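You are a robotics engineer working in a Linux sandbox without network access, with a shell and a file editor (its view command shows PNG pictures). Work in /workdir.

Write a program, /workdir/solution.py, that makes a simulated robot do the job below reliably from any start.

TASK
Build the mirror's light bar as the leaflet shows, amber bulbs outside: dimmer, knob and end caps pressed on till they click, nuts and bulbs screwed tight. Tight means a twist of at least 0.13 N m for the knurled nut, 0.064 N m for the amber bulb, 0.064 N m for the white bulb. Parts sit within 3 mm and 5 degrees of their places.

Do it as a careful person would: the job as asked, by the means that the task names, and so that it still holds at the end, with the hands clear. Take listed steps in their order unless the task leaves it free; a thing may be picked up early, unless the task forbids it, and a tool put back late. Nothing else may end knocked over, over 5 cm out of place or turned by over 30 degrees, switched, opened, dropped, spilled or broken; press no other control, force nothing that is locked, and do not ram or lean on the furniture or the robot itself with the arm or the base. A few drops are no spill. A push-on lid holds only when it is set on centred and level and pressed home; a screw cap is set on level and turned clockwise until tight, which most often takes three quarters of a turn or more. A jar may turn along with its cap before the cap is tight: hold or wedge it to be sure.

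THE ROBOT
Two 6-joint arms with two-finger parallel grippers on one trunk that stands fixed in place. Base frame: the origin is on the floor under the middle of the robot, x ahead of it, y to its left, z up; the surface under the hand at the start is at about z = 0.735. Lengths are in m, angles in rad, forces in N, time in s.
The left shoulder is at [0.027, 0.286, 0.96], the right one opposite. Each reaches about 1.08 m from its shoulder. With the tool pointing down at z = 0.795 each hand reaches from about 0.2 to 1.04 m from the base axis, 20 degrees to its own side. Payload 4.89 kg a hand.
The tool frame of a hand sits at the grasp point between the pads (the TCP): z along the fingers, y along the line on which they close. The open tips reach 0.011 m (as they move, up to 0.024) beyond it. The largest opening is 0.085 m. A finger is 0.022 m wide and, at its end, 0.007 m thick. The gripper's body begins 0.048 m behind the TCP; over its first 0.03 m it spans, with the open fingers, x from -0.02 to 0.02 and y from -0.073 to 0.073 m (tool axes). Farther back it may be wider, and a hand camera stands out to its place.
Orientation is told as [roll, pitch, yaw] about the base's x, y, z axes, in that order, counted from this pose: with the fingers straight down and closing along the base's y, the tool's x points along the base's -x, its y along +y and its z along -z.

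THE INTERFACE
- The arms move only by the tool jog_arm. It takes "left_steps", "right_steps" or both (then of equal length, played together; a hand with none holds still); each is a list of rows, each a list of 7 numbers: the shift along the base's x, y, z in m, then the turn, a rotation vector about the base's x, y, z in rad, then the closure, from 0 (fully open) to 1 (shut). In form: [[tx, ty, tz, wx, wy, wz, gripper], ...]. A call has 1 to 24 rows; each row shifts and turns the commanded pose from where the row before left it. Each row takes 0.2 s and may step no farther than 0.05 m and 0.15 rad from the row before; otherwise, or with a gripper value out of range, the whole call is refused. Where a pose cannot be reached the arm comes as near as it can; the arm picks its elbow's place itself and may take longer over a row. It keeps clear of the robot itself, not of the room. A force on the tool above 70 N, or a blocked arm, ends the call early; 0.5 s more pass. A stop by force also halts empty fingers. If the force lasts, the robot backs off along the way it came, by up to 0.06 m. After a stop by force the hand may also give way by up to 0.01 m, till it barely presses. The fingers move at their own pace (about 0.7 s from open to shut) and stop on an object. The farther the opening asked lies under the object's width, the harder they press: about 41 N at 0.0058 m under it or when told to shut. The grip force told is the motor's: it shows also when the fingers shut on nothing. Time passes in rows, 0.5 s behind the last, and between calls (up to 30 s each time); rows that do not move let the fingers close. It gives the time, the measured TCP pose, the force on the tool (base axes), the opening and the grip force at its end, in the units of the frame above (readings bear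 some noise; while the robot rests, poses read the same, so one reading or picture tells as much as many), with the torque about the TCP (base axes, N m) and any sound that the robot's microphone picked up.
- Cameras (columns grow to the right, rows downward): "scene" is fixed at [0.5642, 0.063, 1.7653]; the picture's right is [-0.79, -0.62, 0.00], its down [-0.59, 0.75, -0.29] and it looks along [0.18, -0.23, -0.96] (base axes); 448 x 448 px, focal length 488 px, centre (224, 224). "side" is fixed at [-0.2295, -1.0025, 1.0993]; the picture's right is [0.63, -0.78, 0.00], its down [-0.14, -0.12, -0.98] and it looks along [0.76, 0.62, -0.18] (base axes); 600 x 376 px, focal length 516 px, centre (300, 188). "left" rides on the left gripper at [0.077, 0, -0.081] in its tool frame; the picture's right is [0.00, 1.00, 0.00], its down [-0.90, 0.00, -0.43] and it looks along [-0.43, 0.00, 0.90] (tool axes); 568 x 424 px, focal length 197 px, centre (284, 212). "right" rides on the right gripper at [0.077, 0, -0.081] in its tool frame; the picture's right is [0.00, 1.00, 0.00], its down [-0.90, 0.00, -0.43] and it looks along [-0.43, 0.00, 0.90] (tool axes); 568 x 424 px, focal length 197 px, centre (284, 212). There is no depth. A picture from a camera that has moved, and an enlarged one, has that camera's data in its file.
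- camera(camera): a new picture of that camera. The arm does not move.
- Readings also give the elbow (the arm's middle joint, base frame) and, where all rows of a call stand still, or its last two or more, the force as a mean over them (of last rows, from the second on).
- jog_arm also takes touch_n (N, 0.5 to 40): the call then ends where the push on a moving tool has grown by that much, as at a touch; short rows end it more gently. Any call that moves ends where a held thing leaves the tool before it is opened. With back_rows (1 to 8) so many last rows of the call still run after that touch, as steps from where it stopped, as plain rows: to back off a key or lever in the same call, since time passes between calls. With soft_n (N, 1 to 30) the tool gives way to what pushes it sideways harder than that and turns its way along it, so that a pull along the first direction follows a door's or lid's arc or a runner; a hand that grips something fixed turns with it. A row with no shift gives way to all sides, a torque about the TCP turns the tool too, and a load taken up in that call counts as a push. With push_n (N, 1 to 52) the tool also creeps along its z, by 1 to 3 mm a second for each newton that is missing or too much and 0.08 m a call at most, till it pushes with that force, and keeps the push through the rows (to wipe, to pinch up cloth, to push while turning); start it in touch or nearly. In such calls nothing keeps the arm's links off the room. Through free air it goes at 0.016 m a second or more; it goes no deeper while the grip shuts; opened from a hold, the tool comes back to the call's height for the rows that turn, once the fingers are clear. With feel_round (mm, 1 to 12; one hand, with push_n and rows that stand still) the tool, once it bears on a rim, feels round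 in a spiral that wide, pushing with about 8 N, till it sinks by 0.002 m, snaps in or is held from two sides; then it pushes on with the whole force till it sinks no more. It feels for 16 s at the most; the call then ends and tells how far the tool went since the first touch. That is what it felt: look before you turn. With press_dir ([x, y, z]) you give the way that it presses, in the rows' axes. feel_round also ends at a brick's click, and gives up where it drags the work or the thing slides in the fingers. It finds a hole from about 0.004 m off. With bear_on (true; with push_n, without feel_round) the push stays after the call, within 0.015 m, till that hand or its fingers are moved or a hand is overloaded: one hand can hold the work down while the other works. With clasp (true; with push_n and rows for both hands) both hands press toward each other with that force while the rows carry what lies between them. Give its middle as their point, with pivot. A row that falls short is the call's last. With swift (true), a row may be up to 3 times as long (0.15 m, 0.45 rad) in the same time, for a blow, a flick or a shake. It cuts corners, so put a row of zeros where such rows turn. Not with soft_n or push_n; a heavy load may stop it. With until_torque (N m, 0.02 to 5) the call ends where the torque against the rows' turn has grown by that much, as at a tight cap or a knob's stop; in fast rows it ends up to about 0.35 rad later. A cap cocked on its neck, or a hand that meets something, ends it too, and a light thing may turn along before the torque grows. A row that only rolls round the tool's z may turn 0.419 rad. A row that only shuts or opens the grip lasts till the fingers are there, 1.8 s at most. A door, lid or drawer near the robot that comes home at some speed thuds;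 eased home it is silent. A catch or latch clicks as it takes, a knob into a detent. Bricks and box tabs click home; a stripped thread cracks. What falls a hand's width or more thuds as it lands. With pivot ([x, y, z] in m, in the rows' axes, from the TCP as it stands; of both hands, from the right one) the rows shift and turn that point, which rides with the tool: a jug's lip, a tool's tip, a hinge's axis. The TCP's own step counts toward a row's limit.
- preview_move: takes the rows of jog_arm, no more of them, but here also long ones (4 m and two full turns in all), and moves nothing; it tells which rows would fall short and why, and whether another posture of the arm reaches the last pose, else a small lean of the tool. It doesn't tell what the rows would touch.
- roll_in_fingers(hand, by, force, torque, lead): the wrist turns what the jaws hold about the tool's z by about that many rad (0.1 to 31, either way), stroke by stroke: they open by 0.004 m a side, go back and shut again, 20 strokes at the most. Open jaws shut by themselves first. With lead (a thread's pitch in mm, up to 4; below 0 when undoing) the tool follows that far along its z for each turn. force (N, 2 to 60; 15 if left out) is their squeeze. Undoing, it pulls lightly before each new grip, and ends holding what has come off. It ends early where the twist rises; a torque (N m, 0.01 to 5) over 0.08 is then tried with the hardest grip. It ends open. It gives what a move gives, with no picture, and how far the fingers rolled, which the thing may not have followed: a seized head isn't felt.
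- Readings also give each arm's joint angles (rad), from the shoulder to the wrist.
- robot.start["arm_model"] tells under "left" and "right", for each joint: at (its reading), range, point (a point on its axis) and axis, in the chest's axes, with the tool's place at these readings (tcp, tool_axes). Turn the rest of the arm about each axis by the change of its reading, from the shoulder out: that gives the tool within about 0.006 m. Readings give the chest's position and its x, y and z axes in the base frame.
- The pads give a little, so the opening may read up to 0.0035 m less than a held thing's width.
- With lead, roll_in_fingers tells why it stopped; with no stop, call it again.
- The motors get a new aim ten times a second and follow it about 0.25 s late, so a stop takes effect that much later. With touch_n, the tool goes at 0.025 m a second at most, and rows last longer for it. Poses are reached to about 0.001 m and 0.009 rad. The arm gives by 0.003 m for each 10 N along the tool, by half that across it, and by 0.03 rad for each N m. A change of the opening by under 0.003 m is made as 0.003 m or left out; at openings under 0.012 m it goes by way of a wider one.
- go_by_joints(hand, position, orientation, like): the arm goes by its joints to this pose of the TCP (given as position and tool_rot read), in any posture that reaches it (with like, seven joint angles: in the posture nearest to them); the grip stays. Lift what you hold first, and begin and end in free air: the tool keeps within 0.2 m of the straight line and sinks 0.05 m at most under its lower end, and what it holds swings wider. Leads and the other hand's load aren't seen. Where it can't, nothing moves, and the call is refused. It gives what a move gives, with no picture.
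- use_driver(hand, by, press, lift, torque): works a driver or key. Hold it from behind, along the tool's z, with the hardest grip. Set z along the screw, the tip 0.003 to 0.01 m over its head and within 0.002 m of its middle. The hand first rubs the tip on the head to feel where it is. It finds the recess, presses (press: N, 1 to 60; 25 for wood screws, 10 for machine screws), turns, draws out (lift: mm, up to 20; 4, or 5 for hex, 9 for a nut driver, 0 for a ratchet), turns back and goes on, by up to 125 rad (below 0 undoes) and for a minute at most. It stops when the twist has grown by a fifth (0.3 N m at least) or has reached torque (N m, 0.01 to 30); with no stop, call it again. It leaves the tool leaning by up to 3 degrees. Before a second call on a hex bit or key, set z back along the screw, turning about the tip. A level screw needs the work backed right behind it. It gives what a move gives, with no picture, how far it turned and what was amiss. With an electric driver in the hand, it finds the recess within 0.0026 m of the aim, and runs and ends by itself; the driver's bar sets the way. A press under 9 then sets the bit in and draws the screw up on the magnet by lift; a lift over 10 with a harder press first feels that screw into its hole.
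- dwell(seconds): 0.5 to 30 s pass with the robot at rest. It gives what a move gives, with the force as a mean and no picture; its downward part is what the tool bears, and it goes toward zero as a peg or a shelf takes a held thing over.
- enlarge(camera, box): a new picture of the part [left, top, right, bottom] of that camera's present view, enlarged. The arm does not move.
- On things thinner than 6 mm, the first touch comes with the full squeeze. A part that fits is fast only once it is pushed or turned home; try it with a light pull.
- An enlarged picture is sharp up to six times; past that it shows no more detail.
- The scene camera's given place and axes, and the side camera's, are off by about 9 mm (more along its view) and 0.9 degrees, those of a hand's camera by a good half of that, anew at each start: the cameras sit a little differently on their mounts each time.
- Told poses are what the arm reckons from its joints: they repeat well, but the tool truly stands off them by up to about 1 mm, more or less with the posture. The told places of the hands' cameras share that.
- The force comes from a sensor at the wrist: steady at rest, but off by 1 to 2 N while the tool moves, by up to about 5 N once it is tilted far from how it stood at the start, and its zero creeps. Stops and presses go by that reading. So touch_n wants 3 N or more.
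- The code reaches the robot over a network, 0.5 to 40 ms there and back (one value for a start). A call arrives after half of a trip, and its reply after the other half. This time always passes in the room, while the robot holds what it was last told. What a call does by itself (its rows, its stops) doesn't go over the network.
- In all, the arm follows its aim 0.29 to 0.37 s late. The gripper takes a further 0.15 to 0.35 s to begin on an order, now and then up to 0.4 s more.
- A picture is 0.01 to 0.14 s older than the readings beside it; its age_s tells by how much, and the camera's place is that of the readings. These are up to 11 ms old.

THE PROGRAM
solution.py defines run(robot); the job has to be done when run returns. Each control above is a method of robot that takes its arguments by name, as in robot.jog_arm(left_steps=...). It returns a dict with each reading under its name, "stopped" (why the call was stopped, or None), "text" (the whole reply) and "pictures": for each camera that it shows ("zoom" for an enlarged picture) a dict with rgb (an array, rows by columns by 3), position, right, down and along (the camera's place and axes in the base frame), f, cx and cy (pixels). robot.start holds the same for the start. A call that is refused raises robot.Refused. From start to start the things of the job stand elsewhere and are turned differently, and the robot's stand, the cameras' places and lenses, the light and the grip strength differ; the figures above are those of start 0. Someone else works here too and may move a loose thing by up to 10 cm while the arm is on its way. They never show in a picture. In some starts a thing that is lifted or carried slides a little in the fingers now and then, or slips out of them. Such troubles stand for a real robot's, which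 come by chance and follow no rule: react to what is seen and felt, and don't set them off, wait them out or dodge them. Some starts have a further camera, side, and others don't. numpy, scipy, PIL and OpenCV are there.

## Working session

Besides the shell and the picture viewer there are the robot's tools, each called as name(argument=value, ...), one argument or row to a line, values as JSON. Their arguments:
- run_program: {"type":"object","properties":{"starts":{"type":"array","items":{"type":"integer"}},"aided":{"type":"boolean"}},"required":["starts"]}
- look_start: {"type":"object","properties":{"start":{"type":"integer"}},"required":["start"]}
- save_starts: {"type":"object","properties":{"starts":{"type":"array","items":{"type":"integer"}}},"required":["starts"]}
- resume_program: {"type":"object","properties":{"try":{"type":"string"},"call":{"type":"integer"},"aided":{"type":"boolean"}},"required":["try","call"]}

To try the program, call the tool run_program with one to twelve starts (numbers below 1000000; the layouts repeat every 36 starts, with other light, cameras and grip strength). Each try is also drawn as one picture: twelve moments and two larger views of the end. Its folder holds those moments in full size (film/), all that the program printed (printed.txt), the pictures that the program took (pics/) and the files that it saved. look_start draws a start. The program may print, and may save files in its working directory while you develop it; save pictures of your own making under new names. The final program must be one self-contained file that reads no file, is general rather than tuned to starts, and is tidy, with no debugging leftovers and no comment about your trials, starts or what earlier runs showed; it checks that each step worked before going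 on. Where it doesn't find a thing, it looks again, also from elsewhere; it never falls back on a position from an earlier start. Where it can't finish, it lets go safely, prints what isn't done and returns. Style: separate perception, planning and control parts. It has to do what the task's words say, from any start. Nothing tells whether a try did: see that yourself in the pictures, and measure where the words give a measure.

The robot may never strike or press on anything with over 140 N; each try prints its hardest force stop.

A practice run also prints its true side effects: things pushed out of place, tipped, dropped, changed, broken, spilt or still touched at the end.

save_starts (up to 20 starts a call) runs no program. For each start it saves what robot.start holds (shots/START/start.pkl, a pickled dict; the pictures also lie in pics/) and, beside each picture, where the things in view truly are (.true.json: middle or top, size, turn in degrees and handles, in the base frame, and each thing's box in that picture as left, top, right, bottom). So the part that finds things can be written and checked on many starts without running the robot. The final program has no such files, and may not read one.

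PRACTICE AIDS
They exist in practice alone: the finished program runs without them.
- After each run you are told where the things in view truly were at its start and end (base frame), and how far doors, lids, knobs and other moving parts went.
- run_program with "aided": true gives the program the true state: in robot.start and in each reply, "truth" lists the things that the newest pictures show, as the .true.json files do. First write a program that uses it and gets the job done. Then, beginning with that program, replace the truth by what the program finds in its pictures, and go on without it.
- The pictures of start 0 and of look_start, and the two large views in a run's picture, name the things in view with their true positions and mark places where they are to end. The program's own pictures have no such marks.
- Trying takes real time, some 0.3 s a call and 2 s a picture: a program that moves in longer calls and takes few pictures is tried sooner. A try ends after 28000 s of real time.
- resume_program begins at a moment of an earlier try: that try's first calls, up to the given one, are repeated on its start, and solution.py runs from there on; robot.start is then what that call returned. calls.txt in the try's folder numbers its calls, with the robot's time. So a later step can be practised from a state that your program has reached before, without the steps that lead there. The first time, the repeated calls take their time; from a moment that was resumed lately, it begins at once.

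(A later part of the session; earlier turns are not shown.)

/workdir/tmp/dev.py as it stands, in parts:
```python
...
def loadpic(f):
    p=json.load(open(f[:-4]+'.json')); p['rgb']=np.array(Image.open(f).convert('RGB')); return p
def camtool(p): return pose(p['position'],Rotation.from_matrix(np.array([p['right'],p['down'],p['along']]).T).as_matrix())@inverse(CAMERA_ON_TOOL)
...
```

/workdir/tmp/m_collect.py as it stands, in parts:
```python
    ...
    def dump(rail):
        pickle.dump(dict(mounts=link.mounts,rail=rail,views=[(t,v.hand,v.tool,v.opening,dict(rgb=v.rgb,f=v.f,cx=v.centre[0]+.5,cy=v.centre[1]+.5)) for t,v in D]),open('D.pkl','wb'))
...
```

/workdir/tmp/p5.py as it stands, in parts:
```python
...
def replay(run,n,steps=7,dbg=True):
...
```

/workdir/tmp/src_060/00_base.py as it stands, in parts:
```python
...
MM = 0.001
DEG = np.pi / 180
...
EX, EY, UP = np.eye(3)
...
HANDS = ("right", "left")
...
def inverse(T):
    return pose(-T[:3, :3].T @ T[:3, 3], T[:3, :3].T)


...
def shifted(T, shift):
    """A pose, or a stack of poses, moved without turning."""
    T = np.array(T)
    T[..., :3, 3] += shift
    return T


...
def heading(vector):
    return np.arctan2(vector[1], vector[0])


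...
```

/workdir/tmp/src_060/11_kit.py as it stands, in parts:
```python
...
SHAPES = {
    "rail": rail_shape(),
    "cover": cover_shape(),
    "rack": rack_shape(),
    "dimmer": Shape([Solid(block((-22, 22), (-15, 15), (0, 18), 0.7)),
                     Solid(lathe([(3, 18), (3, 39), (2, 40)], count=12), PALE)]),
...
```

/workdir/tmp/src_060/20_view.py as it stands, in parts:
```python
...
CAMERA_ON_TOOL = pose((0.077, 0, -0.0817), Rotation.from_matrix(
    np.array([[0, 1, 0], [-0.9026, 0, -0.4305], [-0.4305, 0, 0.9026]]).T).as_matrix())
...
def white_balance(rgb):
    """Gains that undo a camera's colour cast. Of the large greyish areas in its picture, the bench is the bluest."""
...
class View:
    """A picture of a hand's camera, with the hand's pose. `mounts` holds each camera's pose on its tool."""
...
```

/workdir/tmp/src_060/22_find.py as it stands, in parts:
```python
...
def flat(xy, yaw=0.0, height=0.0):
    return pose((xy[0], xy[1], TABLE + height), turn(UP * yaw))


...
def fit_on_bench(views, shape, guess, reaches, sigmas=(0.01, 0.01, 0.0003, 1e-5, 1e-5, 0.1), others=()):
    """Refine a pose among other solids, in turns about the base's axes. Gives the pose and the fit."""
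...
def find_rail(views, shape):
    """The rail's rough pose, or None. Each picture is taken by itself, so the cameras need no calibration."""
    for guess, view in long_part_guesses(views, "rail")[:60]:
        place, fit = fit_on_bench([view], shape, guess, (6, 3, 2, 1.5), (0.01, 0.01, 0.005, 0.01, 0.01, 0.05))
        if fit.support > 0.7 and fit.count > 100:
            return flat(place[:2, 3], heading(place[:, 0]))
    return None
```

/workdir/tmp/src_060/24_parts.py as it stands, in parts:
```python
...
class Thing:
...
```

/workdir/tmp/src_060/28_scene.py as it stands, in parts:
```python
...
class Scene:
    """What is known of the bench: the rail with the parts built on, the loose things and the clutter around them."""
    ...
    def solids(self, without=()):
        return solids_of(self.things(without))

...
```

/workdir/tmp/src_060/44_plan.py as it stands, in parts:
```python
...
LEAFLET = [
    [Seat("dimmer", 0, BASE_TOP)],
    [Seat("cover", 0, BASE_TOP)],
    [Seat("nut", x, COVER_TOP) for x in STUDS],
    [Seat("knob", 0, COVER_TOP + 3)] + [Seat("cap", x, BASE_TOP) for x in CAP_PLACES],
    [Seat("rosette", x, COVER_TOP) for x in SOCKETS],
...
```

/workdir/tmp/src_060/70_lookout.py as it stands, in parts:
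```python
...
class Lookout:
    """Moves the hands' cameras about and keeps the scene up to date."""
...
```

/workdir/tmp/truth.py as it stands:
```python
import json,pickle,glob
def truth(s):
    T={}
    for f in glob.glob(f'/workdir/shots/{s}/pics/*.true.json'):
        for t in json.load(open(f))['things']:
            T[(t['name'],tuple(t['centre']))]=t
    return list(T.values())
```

View /workdir/tmp/g1.png

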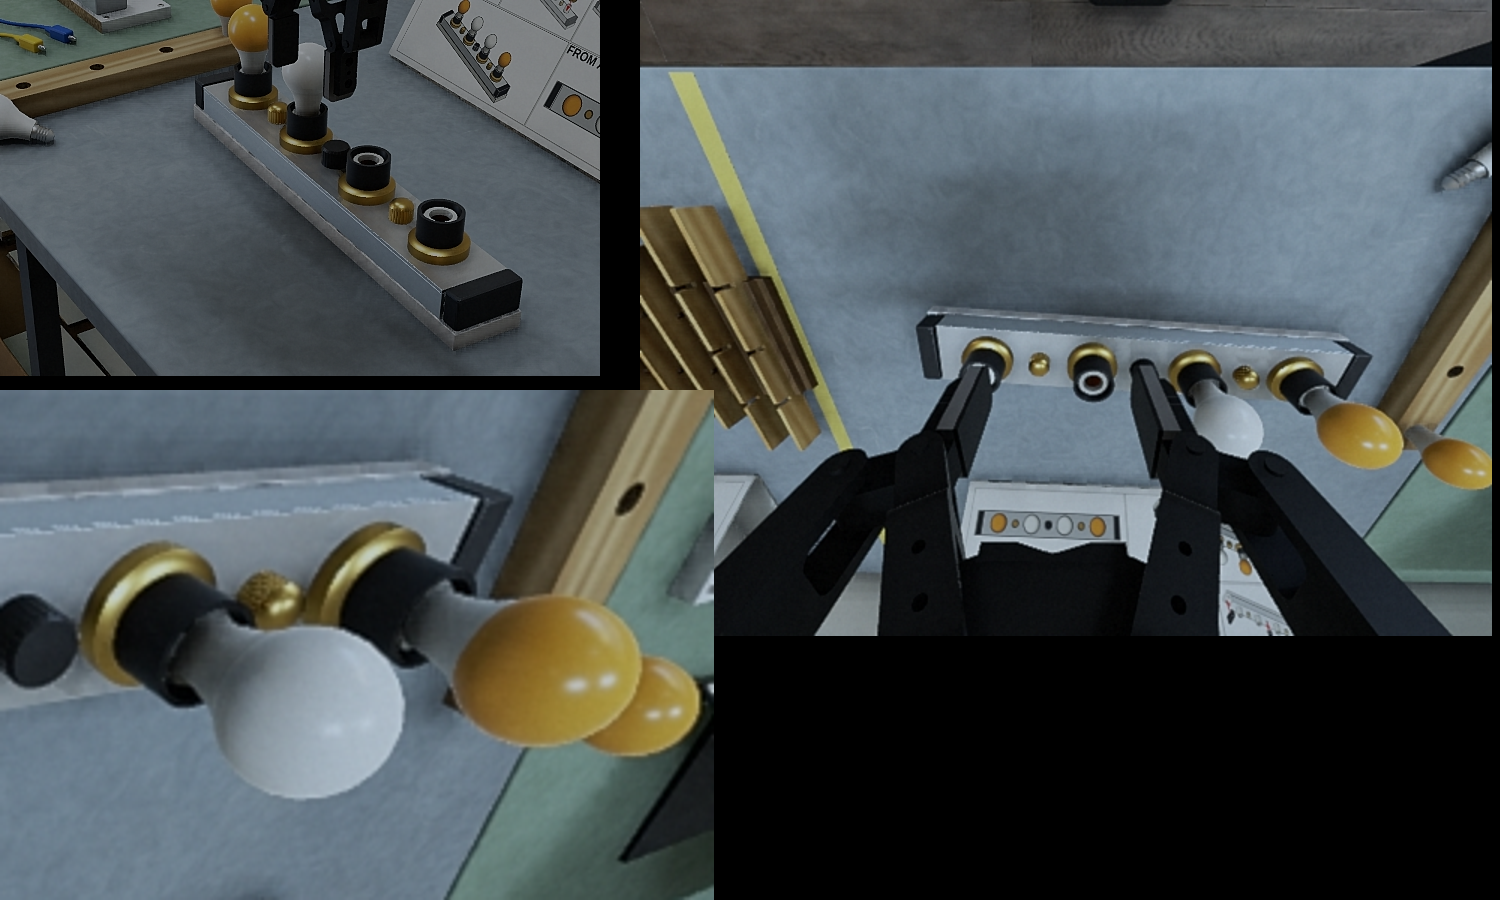

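```bash
cd /workdir && sed -n 60,90p tmp/dev.py; cat src/24_parts.py
```

```text
def loadrun(name):
    D=pickle.load(open(f'/workdir/runs/{name}/D.pkl','rb')); R={r[0]:r for r in D['rec']}; FS=sorted(glob.glob(f'/workdir/runs/{name}/pics/*_zoom.png'),key=lambda f:int(os.path.basename(f).split('_')[0]))[-len(R):] if 'END' in open(f'/workdir/runs/{name}/log.txt').read()[-30:] else None
    def view(n):
        _,h,tool,op,f,c=R[n]; rgb=np.array(Image.open(FS[list(R).index(n)-0]).convert('RGB'))
        first=[r[1] for r in D['rec']].index(h); gains=white_balance(np.array(Image.open(FS[first]).convert('RGB')))
        v=View(dict(rgb=rgb,f=f,cx=c[0],cy=c[1]),gains,h,tool,op,D['mounts']); v.n=n; return v
    return D,view
def overlay(D,v):
    im=v.rgb.copy()
    for e in D['ev']:
        if e[1]!=v.n: continue
        if e[0]=='rail':
            sc=Scene(); sc.rail=e[2]; sc.built=[Thing(*a) for a in e[3]]; im=draw(v,[(sc.rail_shape,sc.rail)],img=im)
        if e[0]=='held': im=draw(v,[(SHAPES[e[2]],v.tool@e[3])],img=im,col=(0,255,0))
        if e[0]=='part': im=draw(v,[(SHAPES[e[2]],e[4])],img=im,col=(0,255,255))
    cv2.putText(im,str(v.n),(3,14),0,0.5,(255,0,0),2); return im


@dataclass(eq=False)
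class Thing:
    kind: str
    pose: np.ndarray
    merit: float = 1.0  # how well the pictures agree with it
    evidence: float = 0.0  # how strongly they speak against its being the other way up

    @property
    def shape(self):
        return SHAPES[self.kind]

    @property
    def middle(self):
        return apply(self.pose, self.shape.middle)

    @property
    def points(self):
        return apply(self.pose, self.shape.points)

    @property
    def samples(self):
        """A few points all around it."""
        return self.points[::max(len(self.points) // 30, 1)]

    @property
    def upright(self):
        return self.pose[2, 2] > 0.9

    @property
    def propped(self):
        """Whether it rests on something else than the bare bench alone."""
        rests = [resting(self.kind, roll)[2, 2] for roll, _, _ in RESTS.get(self.kind, [(0, 0, 0)])]
        return self.points[:, 2].min() > TABLE + 0.004 or np.abs(np.abs(rests) - abs(self.pose[2, 2])).min() > 0.1

    def solids(self, tone=None):
        return self.shape.at(self.pose, tone)

    def overlaps(self, other):
        """Whether one of the two has its middle, or much of its main piece, within the other's main piece."""
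        def inside(a, b):
            points = apply(inverse(b.pose) @ a.pose, (a.shape.solids[0].points + a.shape.middle) / 2)
            planes = b.shape.solids[0].planes
            return np.mean(np.all(points @ planes[:, :3].T + planes[:, 3] < 0, 1)) > 0.15
        return inside(self, other) or inside(other, self)


def solids_of(things):
    return [solid for thing in things for solid in thing.solids()]


def lattice(xs, ys, zs):
    return np.array(list(itertools.product(xs, ys, zs))) * MM


def bulb_marks(tint):
    return [(tint, lathe([(14, 4), (8, 12)], count=10), 1), ("white", lathe([(5, -20), (4, -32)], count=6), 0.6)]


# Points within each kind of part, with the tint that pictures show there and its weight; below 0: they don't show it.
MARKS = {
    "cover": [("bare", lattice(np.linspace(-180, 180, 19), (-20, 20), (20,)), -1)],
    "rack": [("wood", lattice(np.linspace(-144, 144, 19), (-14, 14), (22,)), 1)],
    "dimmer": [("green", lattice((-17, -8, 0, 8, 17), (-9, 0, 9), (4, 9, 14)), 1)],
    "cap": [("black", lattice((-24, -12, 0, 12, 24), (-4, 4), (5, 14, 23)), 1)],
    "nut": [("brass", lathe([(5, 4), (5, 10)], count=8), 1)],
    "knob": [("black", lathe([(8, 4), (8, 12)], count=8), 1)],
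    "sleeve": [("black", lathe([(14.5, 7), (14.5, 15)], count=12), 1)],
    "rosette": [("brass", circle(18.8, 6, count=20), 1), ("brass", circle(4, 5, count=6), -0.7)],
    "amber bulb": bulb_marks("amber"),
    "white bulb": bulb_marks("white"),
}


def resting(kind, roll):
    """A part's pose on the bench, with its middle over the origin, when it is rolled about its own x axis."""
    axes, shape = turn(EX * roll), SHAPES[kind]
    return pose(np.r_[-(axes @ shape.middle)[:2], -(shape.points @ axes.T)[:, 2].min()], axes)


# How each kind may rest on the bench: the roll, the number of headings to try over a full turn, and how likely it is.
RESTS = {
    "dimmer": [(90 * DEG, 24, 1.0), (0, 24, 0.95)],
    "cap": [(90 * DEG, 24, 1.0), (0, 24, 1.0)],
    "nut": [(0, 1, 1.0), (90 * DEG, 12, 0.85)],
    "knob": [(0, 1, 1.0), (90 * DEG, 12, 0.85)],
    "sleeve": [(0, 1, 1.0), (90 * DEG, 24, 0.9)],
    "rosette": [(0, 1, 1.0), (180 * DEG, 1, 0.95)],
    "amber bulb": [(90 * DEG - BULB_LEAN, 24, 1.0)],
    "white bulb": [(90 * DEG - BULB_LEAN, 24, 1.0)],
}


def tint_map(masks, tint, height):
    """Where all of some views show a tint in their masked pixels, on a level plane over the bench."""
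    lack, count = np.zeros((2, *BENCH.shape), np.float32)
    for view, mask in masks.items():
        pixels = BENCH.pixels(view, TABLE + height)
        seen = view.sample(mask, pixels, nearest=True)
        lack += (1 - view.tint(tint, pixels)) ** 2 * seen
        count += seen
    return (1 - np.sqrt(lack / np.maximum(count, 1))) * (count > 0)


def cap_pairs(views):
    """Guesses at the rail's pose from two black patches as far apart as its end caps."""
    black = tint_map({view: view.clear for view in views}, "black", COVER_TOP * MM)
    patches = correlate(black, BENCH.annulus(0, 29)) - correlate(black, BENCH.annulus(32, 38))
    spots = [BENCH.xy[cell] for cell in BENCH.peaks(patches * WITHIN_REACH, 0.15, 0.02, 30)]
    return [flat((a + b) / 2, heading((b - a) * np.sign(b[1] - a[1]))) for a, b in itertools.combinations(spots, 2)
            if abs(np.linalg.norm(b - a) - np.ptp(CAP_PLACES) * MM) < 0.02]


def stencil(points):
    """A filter that takes the mean over some places around a cell."""
    cells = np.round(points[:, :2] / BENCH.cell).astype(int)
    reach = np.abs(cells).max()
    kernel = np.zeros((2 * reach + 1,) * 2, np.float32)
    np.add.at(kernel, tuple((cells + reach).T), 1 / len(cells))
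    return kernel


def guess_parts(masks, kind):
    """Guesses at parts of a kind: where their tints fill their footprint, but not its surroundings."""
    guesses = []
    for roll, headings, likely in RESTS[kind]:
        rest = resting(kind, roll)
        height = apply(rest, SHAPES[kind].middle)[2]
        maps = {tint: tint_map(masks, tint, height) for tint in {mark[0] for mark in MARKS[kind]}}
        rim, outward = silhouette(apply(rest, SHAPES[kind].solids[0].points), lambda points: points[:, :2], 0.004)
        marks = [(tint, apply(rest, points), weight) for tint, points, weight in MARKS[kind]]
        marks.append((marks[0][0], rim + 0.007 * np.c_[outward, 0 * rim[:, 0]], -sum(max(m[2], 0) for m in marks)))
        best, yaws = np.zeros((2, *BENCH.shape), np.float32)
        for yaw in np.arange(headings) * 2 * np.pi / headings:
            score = sum(weight * correlate(maps[tint], stencil(points @ turn(UP * yaw).T))
                        for tint, points, weight in marks)
            yaws[score > best] = yaw
            best = np.maximum(best, score)
        for cell in BENCH.peaks(best * WITHIN_REACH, 0.15, 0.012, 40):
            for reverse in (0, np.pi) if kind == "dimmer" and roll else (0,):
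                guesses.append(Thing(kind, flat(BENCH.xy[cell], yaws[cell] + reverse) @ rest, likely))
    return guesses


def settle(views, guess, turns, shifts):
    """For each turn of a guess about its middle, the shift where its outline has the most contrast; the best first."""
    about, views, scored = pose(guess.middle), best_views(views, guess, 4), []
    for axes in turns:
        place, score = about @ pose(axes=axes) @ inverse(about) @ guess.pose, np.zeros(len(shifts))
        for view in views:
            points, normals, tones = visible_outline(view, guess.shape, inverse(view.camera) @ place, [])
            if len(points):
                pixels = view.project(apply(place, points)[:, None] + shifts)
                step = normals[:, None] * max(0.002 * view.scale(guess.middle), 2)
                score += np.clip(view.ink(pixels - step, tones) - view.ink(pixels + step, tones), 0, 0.3).mean(0)
        scored.append((score.max(), shifted(place, shifts[score.argmax()])))
    return [Thing(guess.kind, place) for _, place in sorted(scored, key=lambda pair: -pair[0])]


def settle_on_bench(views, guess):
    yaws = (0,) if guess.upright and guess.kind not in ("cap", "dimmer") else np.arange(-3, 4) * 14 * DEG
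    shifts = lattice(range(-12, 13, 2), range(-12, 13, 2), (0,))
    return settle(views, guess, [turn(UP * yaw) for yaw in yaws], shifts)[0]


def purity(views, thing, others):
    """How well the pictures show a part's tints where it stands (0 to 1); None where no picture shows the place."""
    shares = []
    for view in views:
        hiding, eye = view.around(thing.points, others), view.camera[:3, 3]
        share, facing = 1.0, unit(eye - thing.middle) @ thing.pose[:3, 2]
        second_hidden = abs(facing) < 0.5 if thing.kind == "rosette" else thing.upright  # its hole, or a bulb's neck
        for tint, points, weight in MARKS[thing.kind][:1 if second_hidden else 2]:
            points = apply(thing.pose, points)
            seen = view.shows(points)
            for solid in hiding:
                seen &= solid.entry(eye, points, 0.001) > 0.97
            if seen.mean() < 0.5:
                break
            alike = (tint, "glare") if tint == "brass" and weight > 0 else (tint,)  # brass may mirror a lamp
            found = np.max([view.tint(name, view.project(points[seen])) for name in alike], 0).mean()
            share *= 1 - abs(weight) * (1 - found if weight > 0 else found)
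        else:
            shares.append(share)
    return float(np.median(shares)) if shares else None


def best_views(views, thing, count):
    """The nearest views that show all or most of a part."""
    shown = {view: view.shows(thing.points[::5]).mean() for view in views}
    return sorted((view for view in views if shown[view] > 0.65),
                  key=lambda view: -view.scale(thing.middle) * shown[view] ** 4)[:count]


# How far a part may be from a guess (shifts, then turns) when it rests on the bench, and when something props it up.
ON_BENCH = (0.005, 0.005, 0.0003, 1e-5, 1e-5, 0.2)
PROPPED = (0.005, 0.005, 0.003, 0.15, 0.15, 0.3)


def refit_part(views, guess, others, sigmas=ON_BENCH):
    """A part fitted to the pictures from a guess; its merit tells how well edges and tints agree with it."""
    views = best_views(views, guess, 6)
    if not views:
        return replace(guess, merit=0.0)
    place, fit = fit_on_bench(views, guess.shape, guess.pose, (4, 3, 2, 1.5), sigmas, others)
    pure = purity(views, Thing(guess.kind, place), others) or 0
    return replace(guess, pose=place, merit=fit.support * np.sqrt(pure) * (1 - 0.25 / len(views) ** 2))


def refit_around(views, guess, others, sigmas=ON_BENCH):
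    """Like refit_part; but a weak fit may have caught on a wrong edge, so it is also tried from each side."""
    best = refit_part(views, guess, others, sigmas)
    for distance in (3, 7):
        if 0.2 < best.merit < 0.65:
            shifts = circle(distance, 0, count=4) @ turn(UP * heading(best.pose[:, 0])).T
            tries = [refit_part(views, replace(best, pose=shifted(best.pose, shift)), others, sigmas)
                     for shift in shifts]
            best = max([best] + tries, key=lambda thing: thing.merit + 0.05 * (thing is best))
    return best


# Black parts that only their holes tell top from bottom: the holes' places, and the half spans of the faces, in mm.
HOLED_FACES = {"cap": ((-17, 17), (25, 5)), "knob": ((0,), (7, 7))}


def hole_evidence(view, thing, others):
    """Above 0 if the picture shows holes in a part's bottom face, below 0 if it shows that face plain."""
    places, (long, short) = HOLED_FACES[thing.kind]
    face = apply(thing.pose, lattice(range(-long, long + 1, 2), range(-short, short + 1, 2), (0,)))
    eye = view.camera[:3, 3]
    facing = unit(eye - face.mean(0)) @ -thing.pose[:3, 2]
    hidden = any((solid.entry(eye, face, 0.001) < 0.99).any() for solid in view.around(face, others))
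    if facing < 0.25 or hidden or not view.shows(face).all():
        return 0.0
    light, shifts = view.smooth.mean(2), lattice(range(-3, 4), range(-3, 4), (0,))[:, None]

    def ring(radius, x):
        return view.sample(light, view.project(apply(thing.pose, circle(radius, 0, x, count=16) + shifts)))

    ratios = [ring(1.5, x).mean(1) / np.maximum(np.percentile(ring(6, x), 30, axis=1), 1) for x in places]
    return (1 - 2 * ramp(np.mean(ratios, 0).min(), 0.65, 0.95)) * ramp(facing * view.scale(thing.middle), 200, 700)


def dome_evidence(view, thing):
    """Above 0 if the picture shows a rosette's top face domed, below 0 if it shows that face evenly shaded and flat."""
    facing = unit(view.camera[:3, 3] - thing.middle) @ thing.pose[:3, 2]
    if facing < 0.6 or not view.shows(thing.samples).all():
        return 0.0
    light = np.log(view.smooth[..., :2].mean(2) + 10)
    rings = [view.sample(light, view.project(apply(thing.pose, circle(r, 9, count=24)))) for r in (17, 18.8, 20.6)]
    shading = np.percentile(np.ptp(rings, axis=0), 65)
    return (2 * ramp(shading, 0.05, 0.15) - 1) * ramp(facing * view.scale(thing.middle), 500, 1000)


def right_way_up(views, thing, others):
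    """A part, turned over if all pictures so far speak for that."""
    over = replace(thing, pose=thing.pose @ pose(2 * thing.shape.middle, turn(EX * np.pi)))
    evidence = thing.evidence
    if thing.kind in HOLED_FACES:
        evidence += sum(hole_evidence(view, thing, others) - hole_evidence(view, over, others) for view in views)
    elif thing.kind == "rosette":
        evidence += sum(dome_evidence(view, thing) - dome_evidence(view, over) for view in views)
    return replace(over, evidence=-evidence) if evidence < -0.1 else replace(thing, evidence=evidence)


def refit_nearby(view, thing, others):
    """A known part in a new picture. If it fits poorly where it was, it may have been nudged or have rolled."""
    if thing.kind == "cover":
        place, fit = fit_on_bench([view], thing.shape, thing.pose, (5, 3, 2, 1.2), others=others)
        return Thing(thing.kind, place, (fit.support - 0.1) * (fit.count > 40))
    best = refit_around([view], thing, others)
    if best.merit < 0.5 and best_views([view], thing, 1):
        moved = refit_around([view], replace(thing, pose=settle_on_bench([view], thing).pose), others)
        best = moved if moved.merit > max(best.merit + 0.12, 0.4) else best
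    return right_way_up([view], best, others)


def find_long_part(views, kind, others):
    """The cover or the rack among other solids, or None."""
    guesses, fitted = [], []
    for guess, view in long_part_guesses(views, kind):
        if len(guesses) < 10 and all(gap(guess, other) > 0.02 for other in guesses):
            if (purity([view], Thing(kind, guess), others) or 0) > 0.5:
                guesses.append(guess)
    for guess in guesses:
        place, fit = fit_on_bench(views, SHAPES[kind], guess, (6, 3, 2, 1.5), others=others)
        if fit.support > 0.35:
            fitted.append(Thing(kind, place, fit.support * (purity(views, Thing(kind, place), others) or 0) ** 2))
    return max(fitted, key=lambda thing: thing.merit, default=None)


def at_work_place(thing, known):
    """Whether a thing lies near enough to the rail to belong to this job, and not to the benches next door."""
    return all(abs(thing.middle[1] - rail.middle[1]) < 0.55 for rail in known if rail.kind == "rail")


def find_parts(views, wanted, known):
    """The best matches to the wanted parts (a list of kinds) that stand apart from the known things."""
    others = solids_of(known)
    masks = {view: view.beside(others) for view in views}
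    guesses = [guess for kind in set(wanted) for guess in guess_parts(masks, kind)]
    guesses += [Thing(kind, rack.pose @ pose((x * MM, 0, RACK_TOP * MM + 0.04)))
                for rack in known if rack.kind == "rack" for x in RACK_HOLES for kind in set(wanted) if "bulb" in kind]
    fitted = []
    for guess in (guess for guess in guesses if at_work_place(guess, known) and not any(map(guess.overlaps, known))):
        if (purity(best_views(views, guess, 6), guess, others) or 0) > 0.2:
            settled = settle_on_bench(views, guess)
            for sigmas, likely in [(ON_BENCH, 1.0)] + [(PROPPED, 0.85)] * ("bulb" in guess.kind):
                fitted.append(refit_around(views, settled, others, sigmas))
                fitted[-1].merit *= likely * guess.merit
    found, wanted = [], list(wanted)
    for thing in sorted(fitted, key=lambda thing: -thing.merit):
        if thing.merit > 0.4 and thing.kind in wanted and not any(map(thing.overlaps, found + known)):
            found.append(right_way_up(views, thing, others))
            wanted.remove(thing.kind)
    return found


def blobs(views, kind, screens):
    """Points over the bench where, beside some solids, all pictures show a patch of a part's tint and size."""
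    masks, heights = {view: view.beside(screens) for view in views}, np.arange(8, 100, 6) * MM
    radius = np.ptp(SHAPES[kind].solids[0].points, axis=0).max() / 2 / MM
    patch, around = BENCH.annulus(0, radius), BENCH.annulus(radius + 4, radius + 10)
    maps = (tint_map(masks, MARKS[kind][0][0], height) for height in heights)
    scores = np.dstack([correlate(tints, patch) - correlate(tints, around) for tints in maps])
    cells = BENCH.peaks(scores.max(2) * WITHIN_REACH, 0.12, 0.02, 6)
    return [np.r_[BENCH.xy[cell], TABLE + heights[scores[cell].argmax()]] for cell in cells]


def find_stray(views, kind, known):
    """A part that has come to rest in any pose, on the bench or on the known things; or None."""
    alike = [thing for thing in known if thing.kind in MARKS and MARKS[thing.kind][0][0] == MARKS[kind][0][0]]
    others = solids_of(known)
    turns, shifts = Rotation.random(300, random_state=0).as_matrix(), lattice(*[range(-9, 10, 3)] * 3)
    fitted = []
    for point in blobs(views, kind, others) + blobs(views, kind, solids_of(alike)):
        guesses = settle(views, Thing(kind, pose(point - SHAPES[kind].middle)), turns, shifts)[:5]
        best = max((refit_part(views, guess, others, PROPPED) for guess in guesses), key=lambda thing: thing.merit)
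        fitted.append(refit_around(views, best, others, PROPPED))
    fitted = [thing for thing in fitted
              if thing.merit > 0.45 and at_work_place(thing, known) and not any(map(thing.overlaps, alike))]
    return right_way_up(views, max(fitted, key=lambda thing: thing.merit), others) if fitted else None


def fit_held(view, kind, held):
    """A held part's pose in the tool's frame, and its fit. It may slide along the pads, most of all downward."""
    shape, down, wobble = SHAPES[kind], -view.tool[2, :3], (0.01, 0.03, 0.01)
    pivot = pose(apply(held, shape.middle), turn(EY * np.arctan2(down[0], down[2])))
    if "bulb" in kind:  # it swivels on its globe, and in the hand's shade its white may look dark
        pivot[:3, 3], wobble = held[:3, 3], (0.05, 0.04, 0.05)
        shape = Shape([solid.moved(pose(), YELLOW if solid.tone == YELLOW else DARK_OR_PALE) for solid in shape.solids])
    fingers = [Solid(points).moved(inverse(held)) for points in gripper_pieces(view.opening)[:6]]
    to_camera = inverse(view.mounts[view.hand])

    def placed(x):
        return pivot @ nudge(x) @ inverse(pivot) @ held

    fit = fit_edges([Sighting(view, shape, lambda x: to_camera @ placed(x), fingers, in_hand=True)],
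                    (0.0008, 0.0005, 0.004, *wobble), np.array([3, 2, 1.2, 1]) * MM)
    return placed(fit.x), fit


def find_held(view, kind, held):
    """Like fit_held; but a bulb that fits poorly is also sought swivelled in any way that leaves its neck in sight."""
    first = fit_held(view, kind, held)
    if "bulb" not in kind or first[1].support > 0.7:
        return first
    swivels = [turn(turn(UP * yaw) @ EX * angle * DEG) for angle in (12, 24, 36, 50) for yaw in YAWS[::3]]
    others = [fit_held(view, kind, held @ pose(axes=axes)) for axes in swivels]
    sight = unit((held - view.mounts[view.hand])[:3, 3])
    return max([first] + [pair for pair in others if abs(pair[0][:3, 2] @ sight) < 0.75],
               key=lambda pair: pair[1].support * pair[1].count * (1.4 if pair is first else 1))


def find_on_axis(views, kind, place, top, others):
    """A part that stands at a place, or up to `top` above it; its merit is the share of its outline that shows."""
    fitted = []
    for height in np.arange(0, top + 0.002, 0.004):
        found, fit = fit_on_bench(views, SHAPES[kind], shifted(place, height * UP), (2.5, 1.5, 1.2),
                                  (0.001, 0.001, 0.001, 0.02, 0.02, 0.01), others)
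        fitted.append(Thing(kind, found, fit.support * (fit.count > 15) - 3 * height))
    return max(fitted, key=lambda thing: thing.merit)
```

```bash
cd /workdir && cat > tmp/a238.py <<'EOF'
exec(open('/workdir/tmp/dev.py').read())
def pview(run,n,first):
    p=loadpic(f'/workdir/runs/{run}/pics/{n:03d}_zoom.png'); g=white_balance(loadpic(f'/workdir/runs/{run}/pics/{first:03d}_zoom.png')['rgb'])
    return p,g
def mk(run,ns,mounts):
    out=[]
    for n,h,first in ns:
        p,g=pview(run,n,first); out.append(View(p,g,h,camtool(p),0.085,mounts))
    return out
if __name__=='__main__':
  for ns in ([(n,'left',14) for n in (735,737,739,741)]+[(n,'right',4) for n in (744,746,750,755)], [(n,'left',14) for n in (1411,1409,1407,1405)]+[(n,'right',4) for n in (1414,1416,1418,1420)]):
    mounts={h:CAMERA_ON_TOOL for h in HANDS}
    V=mk('060_start238',ns,mounts)
    sc=Scene(); sc.built=[Thing(s.kind,s.pose) for st in LEAFLET[:6] for s in st]
    rail=flat((0.777,-0.074),86*DEG)
    rail,fit=fit_on_bench(V,sc.rail_shape,rail,(8,6,4,2.5,1.5),(0.01,0.01,0.0005,1e-5,1e-5,0.05),[]); sc.rail=rail
    print(rail[:3,3],heading(rail[:,0])/DEG,fit.support)
    for s in LEAFLET[6][2:]:
      for h in (0,6,12):
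        pl,fit=fit_on_bench(V,SHAPES[s.kind],shifted(rail@s.pose,h*MM*UP),(6,4,2.5,1.5),(0.005,0.005,0.005,0.15,0.15,0.01),sc.solids())
        d=inverse(rail@s.pose)@pl
        print(s,h,(d[:3,3]/MM).round(1),(d[:3,2]/DEG).round(1)[:2],round(fit.support,2),fit.count)
EOF
python3 tmp/a238.py
```

```text
[ 0.7797 -0.0746  0.7347] 85.73438397006605 0.6508188061278394
the white bulb at +48 mm 0 [1.6 1.7 2.3] [1.2 2.4] 0.65 214
the white bulb at +48 mm 6 [1.6 1.6 2.3] [1.5 1.9] 0.65 224
the white bulb at +48 mm 12 [1.6 1.6 2.2] [1.2 2.1] 0.63 237
the amber bulb at +142 mm 0 [-0.   1.6  2.4] [-5.2  2.1] 0.82 322
the amber bulb at +142 mm 6 [0.  1.5 2.2] [-0.8  0.9] 0.82 338
the amber bulb at +142 mm 12 [-0.   1.4  2.2] [-0.8  0.9] 0.81 353
[ 0.7799 -0.075   0.735 ] 85.43757023637028 0.6203473945409429
the white bulb at +48 mm 0 [-0.7  1.  -0.4] [-2.4  1.6] 0.51 134
the white bulb at +48 mm 6 [1.5 1.7 2.7] [1.  0.6] 0.57 172
the white bulb at +48 mm 12 [1.4 1.7 2.7] [1.1 0.7] 0.57 185
the amber bulb at +142 mm 0 [0.3 1.9 2.6] [-1.7  1.8] 0.82 267
the amber bulb at +142 mm 6 [0.3 1.9 2.7] [-0.9  1.5] 0.81 273
the amber bulb at +142 mm 12 [0.3 1.9 2.9] [-0.3  1.1] 0.81 298
```

```bash
cd /workdir && cat runs/060_start203/printed.txt; sed -n 55,215p runs/060_start203/calls.txt | awk '{printf "%s %s %s| ", $1,$2,substr($4,1,4)} NR%10==0{print ""}'; ls runs/060_start203/pics | grep png | sed 's/_zoom.png//' | tr '\n' ' '
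```

```text
Setback: the nut is not between the fingers.
Setback: a thread does not come tight.
Setback: the nut is not between the fingers.
Setback: the nut is not between the fingers.
Setback: no way is found to bring the nut at +95 mm.
Setback: the nut is not between the fingers.
Setback: no way is found to bring the nut at +95 mm.
Setback: the nut is not between the fingers.
Setback: the nut is not between the fingers.
Not done: the nut at +95 mm, the knob at +0 mm, the cap at -198 mm, the cap at +198 mm, the rosette at -142 mm, the rosette at -48 mm, the rosette at +48 mm, the rosette at +142 mm, the sleeve at -142 mm, the sleeve at -48 mm, the sleeve at +48 mm, the sleeve at +142 mm, the amber bulb at -142 mm, the white bulb at -48 mm, the white bulb at +48 mm, the amber bulb at +142 mm.
55 132.1 jog_| 56 132.1 enla| 57 134.0 jog_| 58 136.8 jog_| 59 139.0 jog_| 60 140.7 jog_| 61 144.2 jog_| 62 144.2 enla| 63 146.6 jog_| 64 146.6 enla| 
65 147.6 jog_| 66 149.0 jog_| 67 151.2 jog_| 68 152.3 jog_| 69 153.3 jog_| 70 155.5 jog_| 71 156.5 jog_| 72 157.6 jog_| 73 159.8 jog_| 74 160.8 jog_| 
75 161.8 jog_| 76 162.9 jog_| 77 164.3 jog_| 78 165.9 jog_| 79 167.6 jog_| 80 167.6 enla| 81 170.1 jog_| 82 172.6 jog_| 83 172.6 enla| 84 174.3 jog_| 
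85 176.9 jog_| 86 179.2 jog_| 87 180.8 jog_| 88 182.6 jog_| 89 182.6 enla| 90 185.2 jog_| 91 185.2 enla| 92 186.3 jog_| 93 188.9 jog_| 94 190.3 jog_| 
95 191.8 jog_| 96 193.5 jog_| 97 193.5 enla| 98 197.4 jog_| 99 197.5 enla| 100 201.1 jog_| 101 204.3 jog_| 102 204.3 enla| 103 206.0 jog_| 104 208.6 jog_| 
105 210.1 jog_| 106 211.7 jog_| 107 214.5 jog_| 108 216.0 jog_| 109 217.4 jog_| 110 219.5 jog_| 111 221.3 jog_| 112 221.3 enla| 113 223.8 jog_| 114 223.8 enla| 
115 226.1 jog_| 116 226.1 enla| 117 228.7 jog_| 118 228.7 enla| 119 231.2 jog_| 120 231.2 enla| 121 235.7 jog_| 122 240.0 jog_| 123 240.0 enla| 124 242.4 jog_| 
125 242.4 enla| 126 244.5 jog_| 127 244.5 enla| 128 246.8 jog_| 129 246.8 enla| 130 249.1 jog_| 131 249.1 enla| 132 253.0 jog_| 133 253.0 enla| 134 256.3 jog_| 
135 256.3 enla| 136 259.6 jog_| 137 259.6 enla| 138 263.1 jog_| 139 263.1 enla| 140 268.4 jog_| 141 272.6 jog_| 142 272.6 enla| 143 275.9 jog_| 144 275.9 enla| 
145 279.2 jog_| 146 279.2 enla| 147 282.7 jog_| 148 282.7 enla| 149 314.3 jog_| 150 318.6 jog_| 151 318.6 enla| 152 320.4 jog_| 153 323.0 jog_| 154 325.0 jog_| 
155 326.7 jog_| 156 332.4 jog_| 157 333.6 jog_| 158 333.6 enla| 159 335.0 jog_| 160 336.5 jog_| 161 337.9 jog_| 162 339.6 jog_| 163 342.2 jog_| 164 347.9 jog_| 
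165 348.8 jog_| 166 348.8 enla| 167 350.4 jog_| 168 353.0 jog_| 169 354.7 jog_| 170 356.3 jog_| 171 361.6 jog_| 172 361.6 enla| 173 363.3 jog_| 174 363.3 enla| 
175 364.3 jog_| 176 365.6 jog_| 177 367.8 jog_| 178 368.8 jog_| 179 377.6 jog_| 180 430.2 roll| 181 431.7 jog_| 182 433.3 jog_| 183 435.5 jog_| 184 438.5 jog_| 
185 438.5 enla| 186 441.0 jog_| 187 441.0 enla| 188 443.2 jog_| 189 443.3 enla| 190 445.9 jog_| 191 445.9 enla| 192 448.4 jog_| 193 448.4 enla| 194 452.5 jog_| 
195 457.9 jog_| 196 458.7 jog_| 197 458.8 enla| 198 461.2 jog_| 199 461.2 enla| 200 463.3 jog_| 201 463.3 enla| 202 465.6 jog_| 203 465.6 enla| 204 467.8 jog_| 
205 467.8 enla| 206 471.6 jog_| 207 471.6 enla| 208 474.9 jog_| 209 474.9 enla| 210 478.1 jog_| 211 478.1 enla| 212 481.6 jog_| 213 481.6 enla| 214 486.9 jog_| 
215 491.1 jog_| 000_left.png 000_right.png 000_scene.png 000_side.png 003 006 008 010 013 017 019 021 024 026 029 031 034 036 040 043 045 048 052 062 070 078 080 098 102 109 111 118 120 124 135 137 140 142 144 148 150 152 154 156 159 161 163 165 169 171 173 176 180 188 196 203 205 218 220 222 224 226 231 233 235 237 239 241 243 245 247 251 253 255 257 261 267 269 283 287 289 291 294 304 306 308 310 312 315 318 320 322 324 326 328 330 332 335 337 339 341 346 348 350 352 355 357 359 361 364 366 376 378 380 382 384 387 389 391 393 395 398 400 402 404 407 409 411 413 416 418 420 422 424 428 430 432 434 436 438 440 442 444 447 450 452 454 458 460 462 465 469 471 473 475 485 487 489 491 493 497 499 501 503 505 507 509 511 513 516 518 520 522 525 527 529 531 533 536 538 540 542 544 546 548 550 552 555 557 559 561 565 567 576 578 580 582 584 588 590 592 594 596 598 600 602 604 608 610 612 614 617 619 
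```

View /workdir/runs/060_start203/film.png

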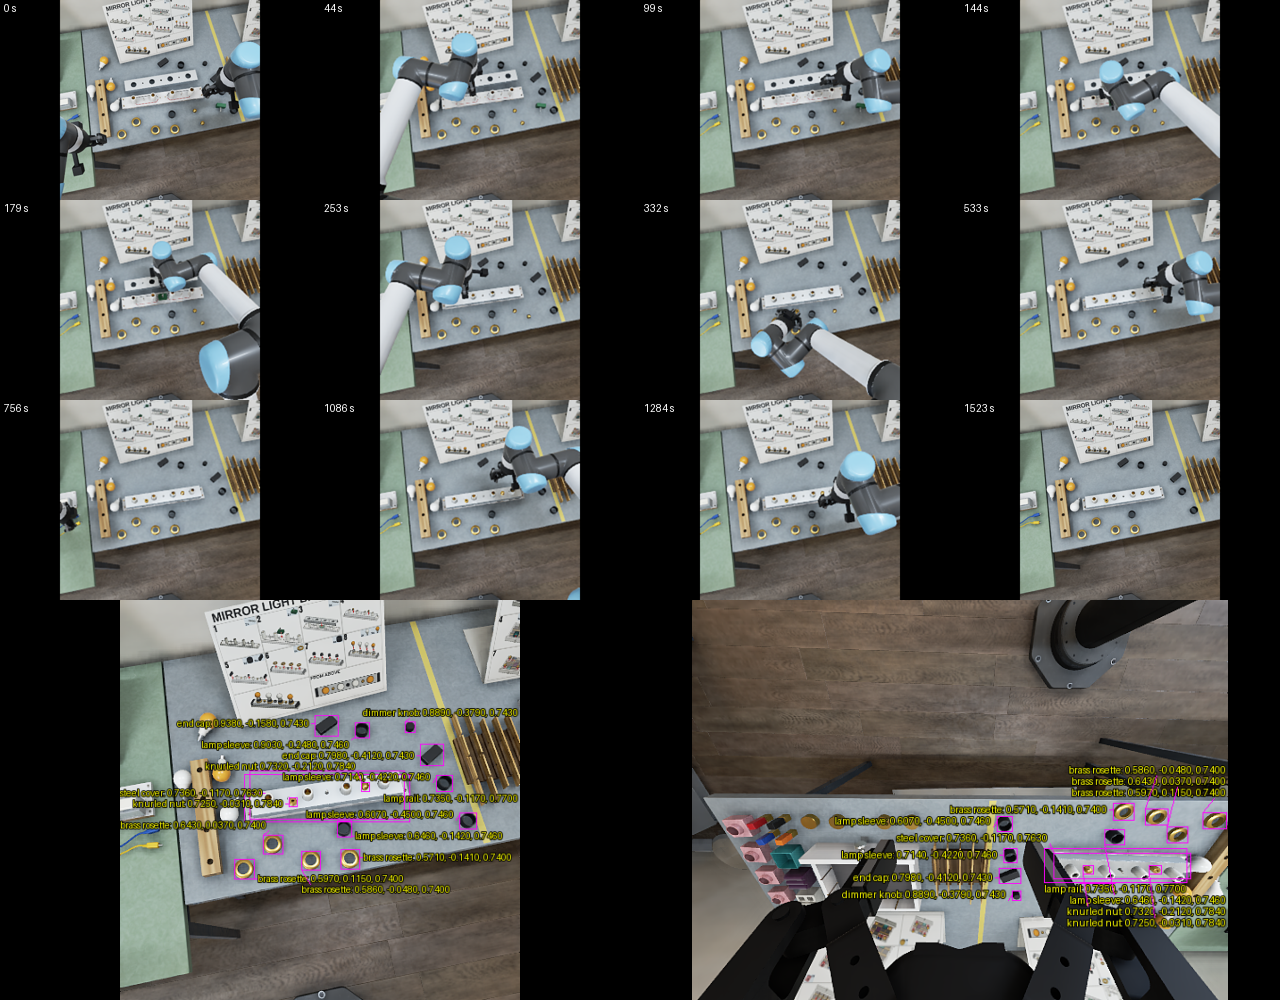

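```bash
cd /workdir && grep enlarge runs/060_start203/calls.txt | awk '{print $1}' > /tmp/a; ls runs/060_start203/pics | grep zoom.png | sed 's/_zoom.png//' > /tmp/b; paste -d: /tmp/a /tmp/b | tr '\n' ' '; python3 - <<'EOF'
from PIL import Image, ImageDraw
ns=[109,111,118,120,176,180,188,196,203,205,218,220,267,269,283,289]
W=Image.new('RGB',(4*400,4*300))
for i,n in enumerate(ns):
    im=Image.open(f'runs/060_start203/pics/{n:03d}_zoom.png').convert('RGB'); 
    t=im.resize((400,300)); ImageDraw.Draw(t).text((4,4),str(n),fill=(255,0,0)); W.paste(t,(i%4*400,i//4*300))
W.save('tmp/g1.png')
EOF
```

```text
3:003 5:006 7:008 9:010 11:013 14:017 16:019 18:021 20:024 22:026 24:029 26:031 28:034 30:036 33:040 35:043 37:045 39:048 42:052 49:062 56:070 62:078 64:080 80:098 83:102 89:109 91:111 97:118 99:120 102:124 112:135 114:137 116:140 118:142 120:144 123:148 125:150 127:152 129:154 131:156 133:159 135:161 137:163 139:165 142:169 144:171 146:173 148:176 151:180 158:188 166:196 172:203 174:205 185:218 187:220 189:222 191:224 193:226 197:231 199:233 201:235 203:237 205:239 207:241 209:243 211:245 213:247 216:251 218:253 220:255 222:257 225:261 231:267 233:269 244:283 248:287 250:289 252:291 254:294 264:304 266:306 268:308 270:310 272:312 275:315 277:318 279:320 281:322 283:324 285:326 287:328 289:330 291:332 294:335 296:337 298:339 300:341 304:346 306:348 308:350 310:352 313:355 315:357 317:359 319:361 322:364 324:366 333:376 335:378 337:380 339:382 341:384 344:387 346:389 348:391 350:393 352:395 354:398 356:400 358:402 360:404 363:407 365:409 367:411 369:413 371:416 373:418 375:420 377:422 379:424 383:428 385:430 387:432 389:434 391:436 393:438 395:440 397:442 399:444 402:447 404:450 406:452 408:454 412:458 414:460 416:462 418:465 422:469 424:471 426:473 428:475 438:485 440:487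 442:489 444:491 446:493 449:497 451:499 453:501 455:503 457:505 459:507 461:509 463:511 465:513 468:516 470:518 472:520 474:522 476:525 478:527 480:529 482:531 484:533 487:536 489:538 491:540 493:542 495:544 497:546 499:548 501:550 503:552 506:555 508:557 510:559 512:561 515:565 517:567 526:576 528:578 530:580 532:582 534:584 538:588 540:590 542:592 544:594 546:596 548:598 550:600 552:602 554:604 557:608 559:610 561:612 563:614 566:617 568:619 
```

View /workdir/tmp/g1.png

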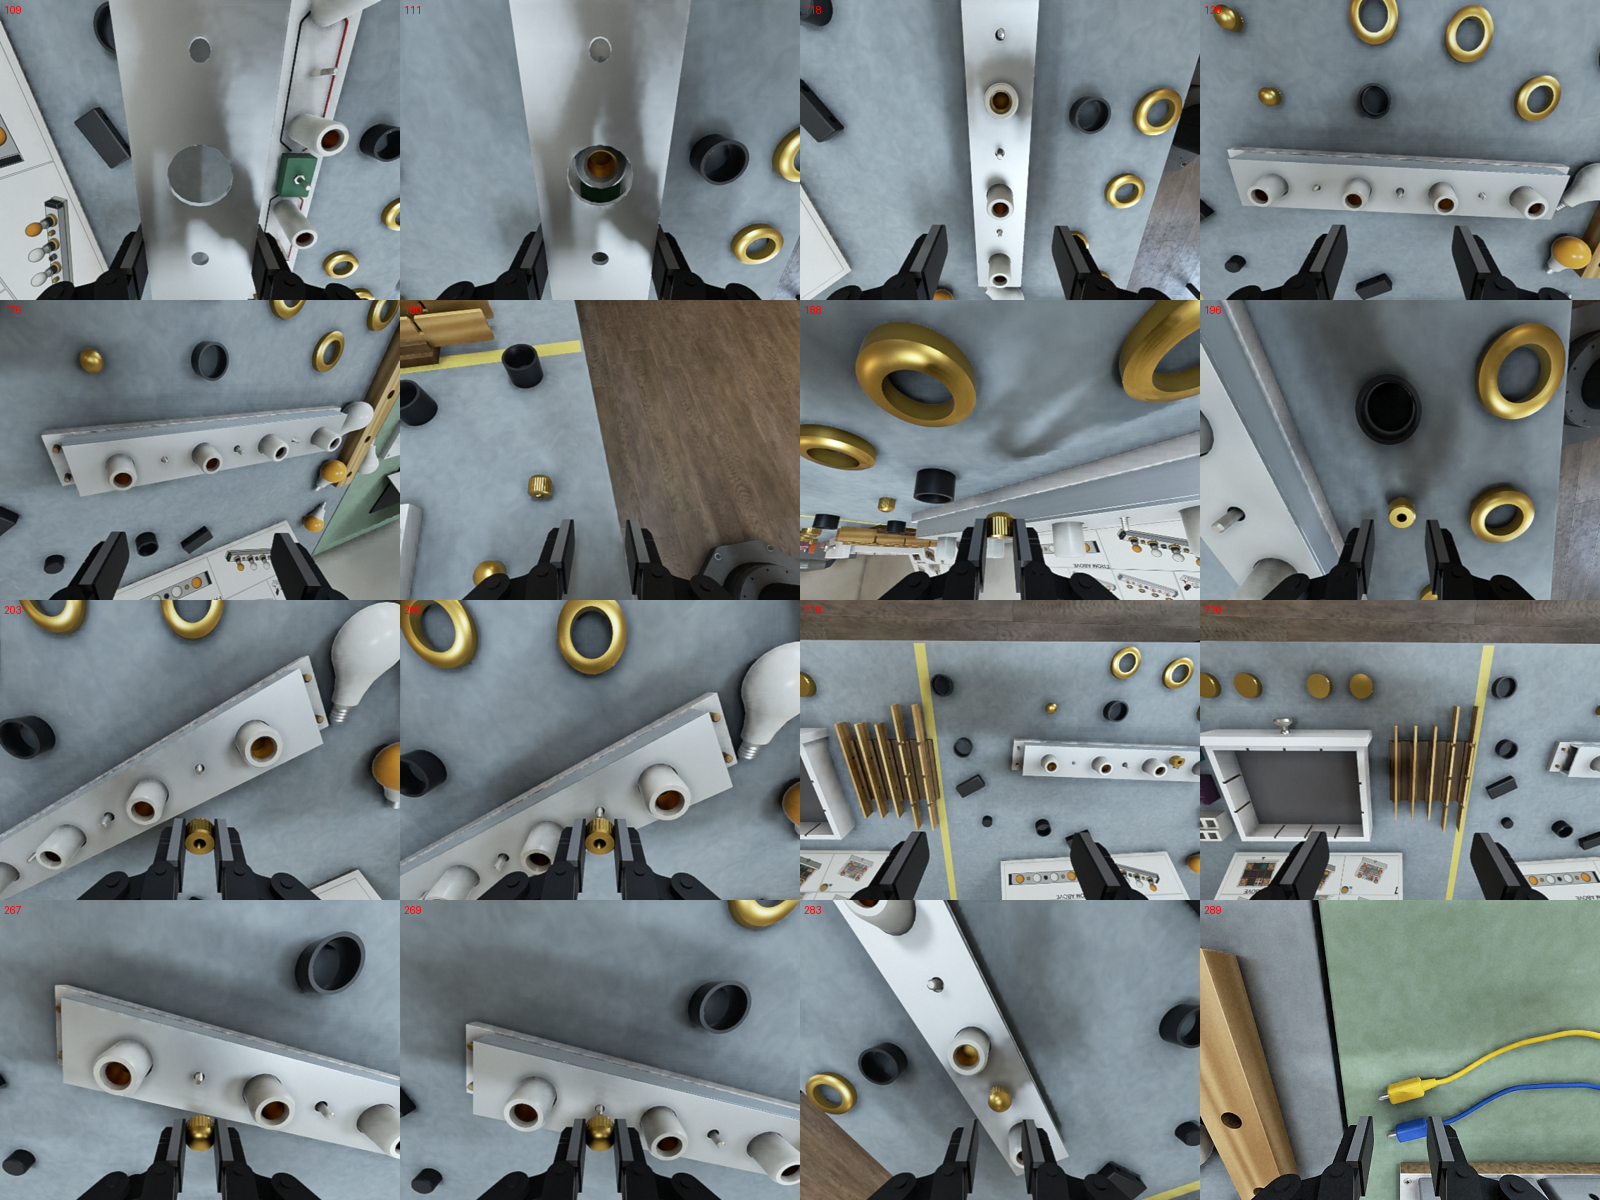

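```bash
cd /workdir && cat > tmp/replay.py <<'EOF'
exec(open('/workdir/tmp/dev.py').read())
class Run:
    """Views of any run from its saved pictures; the hand is told by the focal length."""
    def __init__(s,name):
        s.dir=f'/workdir/runs/{name}/pics'; s.ns=sorted(int(os.path.basename(f).split('_')[0]) for f in glob.glob(s.dir+'/*_zoom.png'))
        s.mounts={h:CAMERA_ON_TOOL for h in HANDS}; s.first={}
        for h,n in zip(('right','left'),(s.ns[0],s.ns[5])):
            p=s.pic(n); s.first[h]=(p['f'],white_balance(p['rgb']))
    def pic(s,n): return loadpic(f'{s.dir}/{n:03d}_zoom.png')
    def view(s,n,op=0.085):
        p=s.pic(n); h=min(s.first,key=lambda h:abs(s.first[h][0]-p['f'])); v=View(p,s.first[h][1],h,camtool(p),op,s.mounts); v.n=n; return v
    def between(s,a,b): return [s.view(n) for n in s.ns if a<=n<=b]
    def calibrate(s,last):
        V=s.between(0,last); sc=Scene(); lo=Lookout({h:None for h in HANDS},sc)
        sc.rail=lo.calibrate(V,find_rail(V[:10],sc.rail_shape)); return sc,lo
EOF
cat > tmp/a203.py <<'EOF'
exec(open('/workdir/tmp/replay.py').read())
R=Run('060_start203'); print({h:v[0] for h,v in R.first.items()})
sc,lo=R.calibrate(48)
pickle.dump((R.mounts,sc.rail),open('/workdir/tmp/c203.pkl','wb'))
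EOF
time python3 tmp/a203.py; python3 - <<'EOF'
from PIL import Image, ImageDraw
it=[(124,None),(180,(200,270)),(196,(286,305)),(203,(284,335)),(218,(536,230)),(267,(284,335)),(283,(284,282))]
W=Image.new('RGB',(4*360,2*360))
for i,(n,c) in enumerate(it):
    im=Image.open(f'runs/060_start203/pics/{n:03d}_zoom.png').convert('RGB')
    if c: im=im.crop((c[0]-45,c[1]-45,c[0]+45,c[1]+45))
    t=im.resize((360,360),Image.BICUBIC); ImageDraw.Draw(t).text((4,4),str(n),fill=(255,0,0)); W.paste(t,(i%4*360,i//4*360))
W.save('tmp/g1.png')
EOF
```

```text
{'right': 296.4, 'left': 296.4}Traceback (most recent call last):
  File "/workdir/tmp/a203.py", line 3, in <module>
    sc,lo=R.calibrate(48)
          ~~~~~~~~~~~^^^^
  File "<string>", line 15, in calibrate
  File "/workdir/src/70_lookout.py", line 48, in calibrate
    long_parts[0].pose = aim_camera(own, long_parts[0].pose)
                         ~~~~~~~~~~^^^^^^^^^^^^^^^^^^^^^^^^^
  File "/workdir/src/26_calibrate.py", line 14, in aim_camera
    mounts, hand = views[0].mounts, views[0].hand
                   ~~~~~^^^
IndexError: list index out of range

real	0m4.211s
user	0m4.209s
sys	0m0.151s
```

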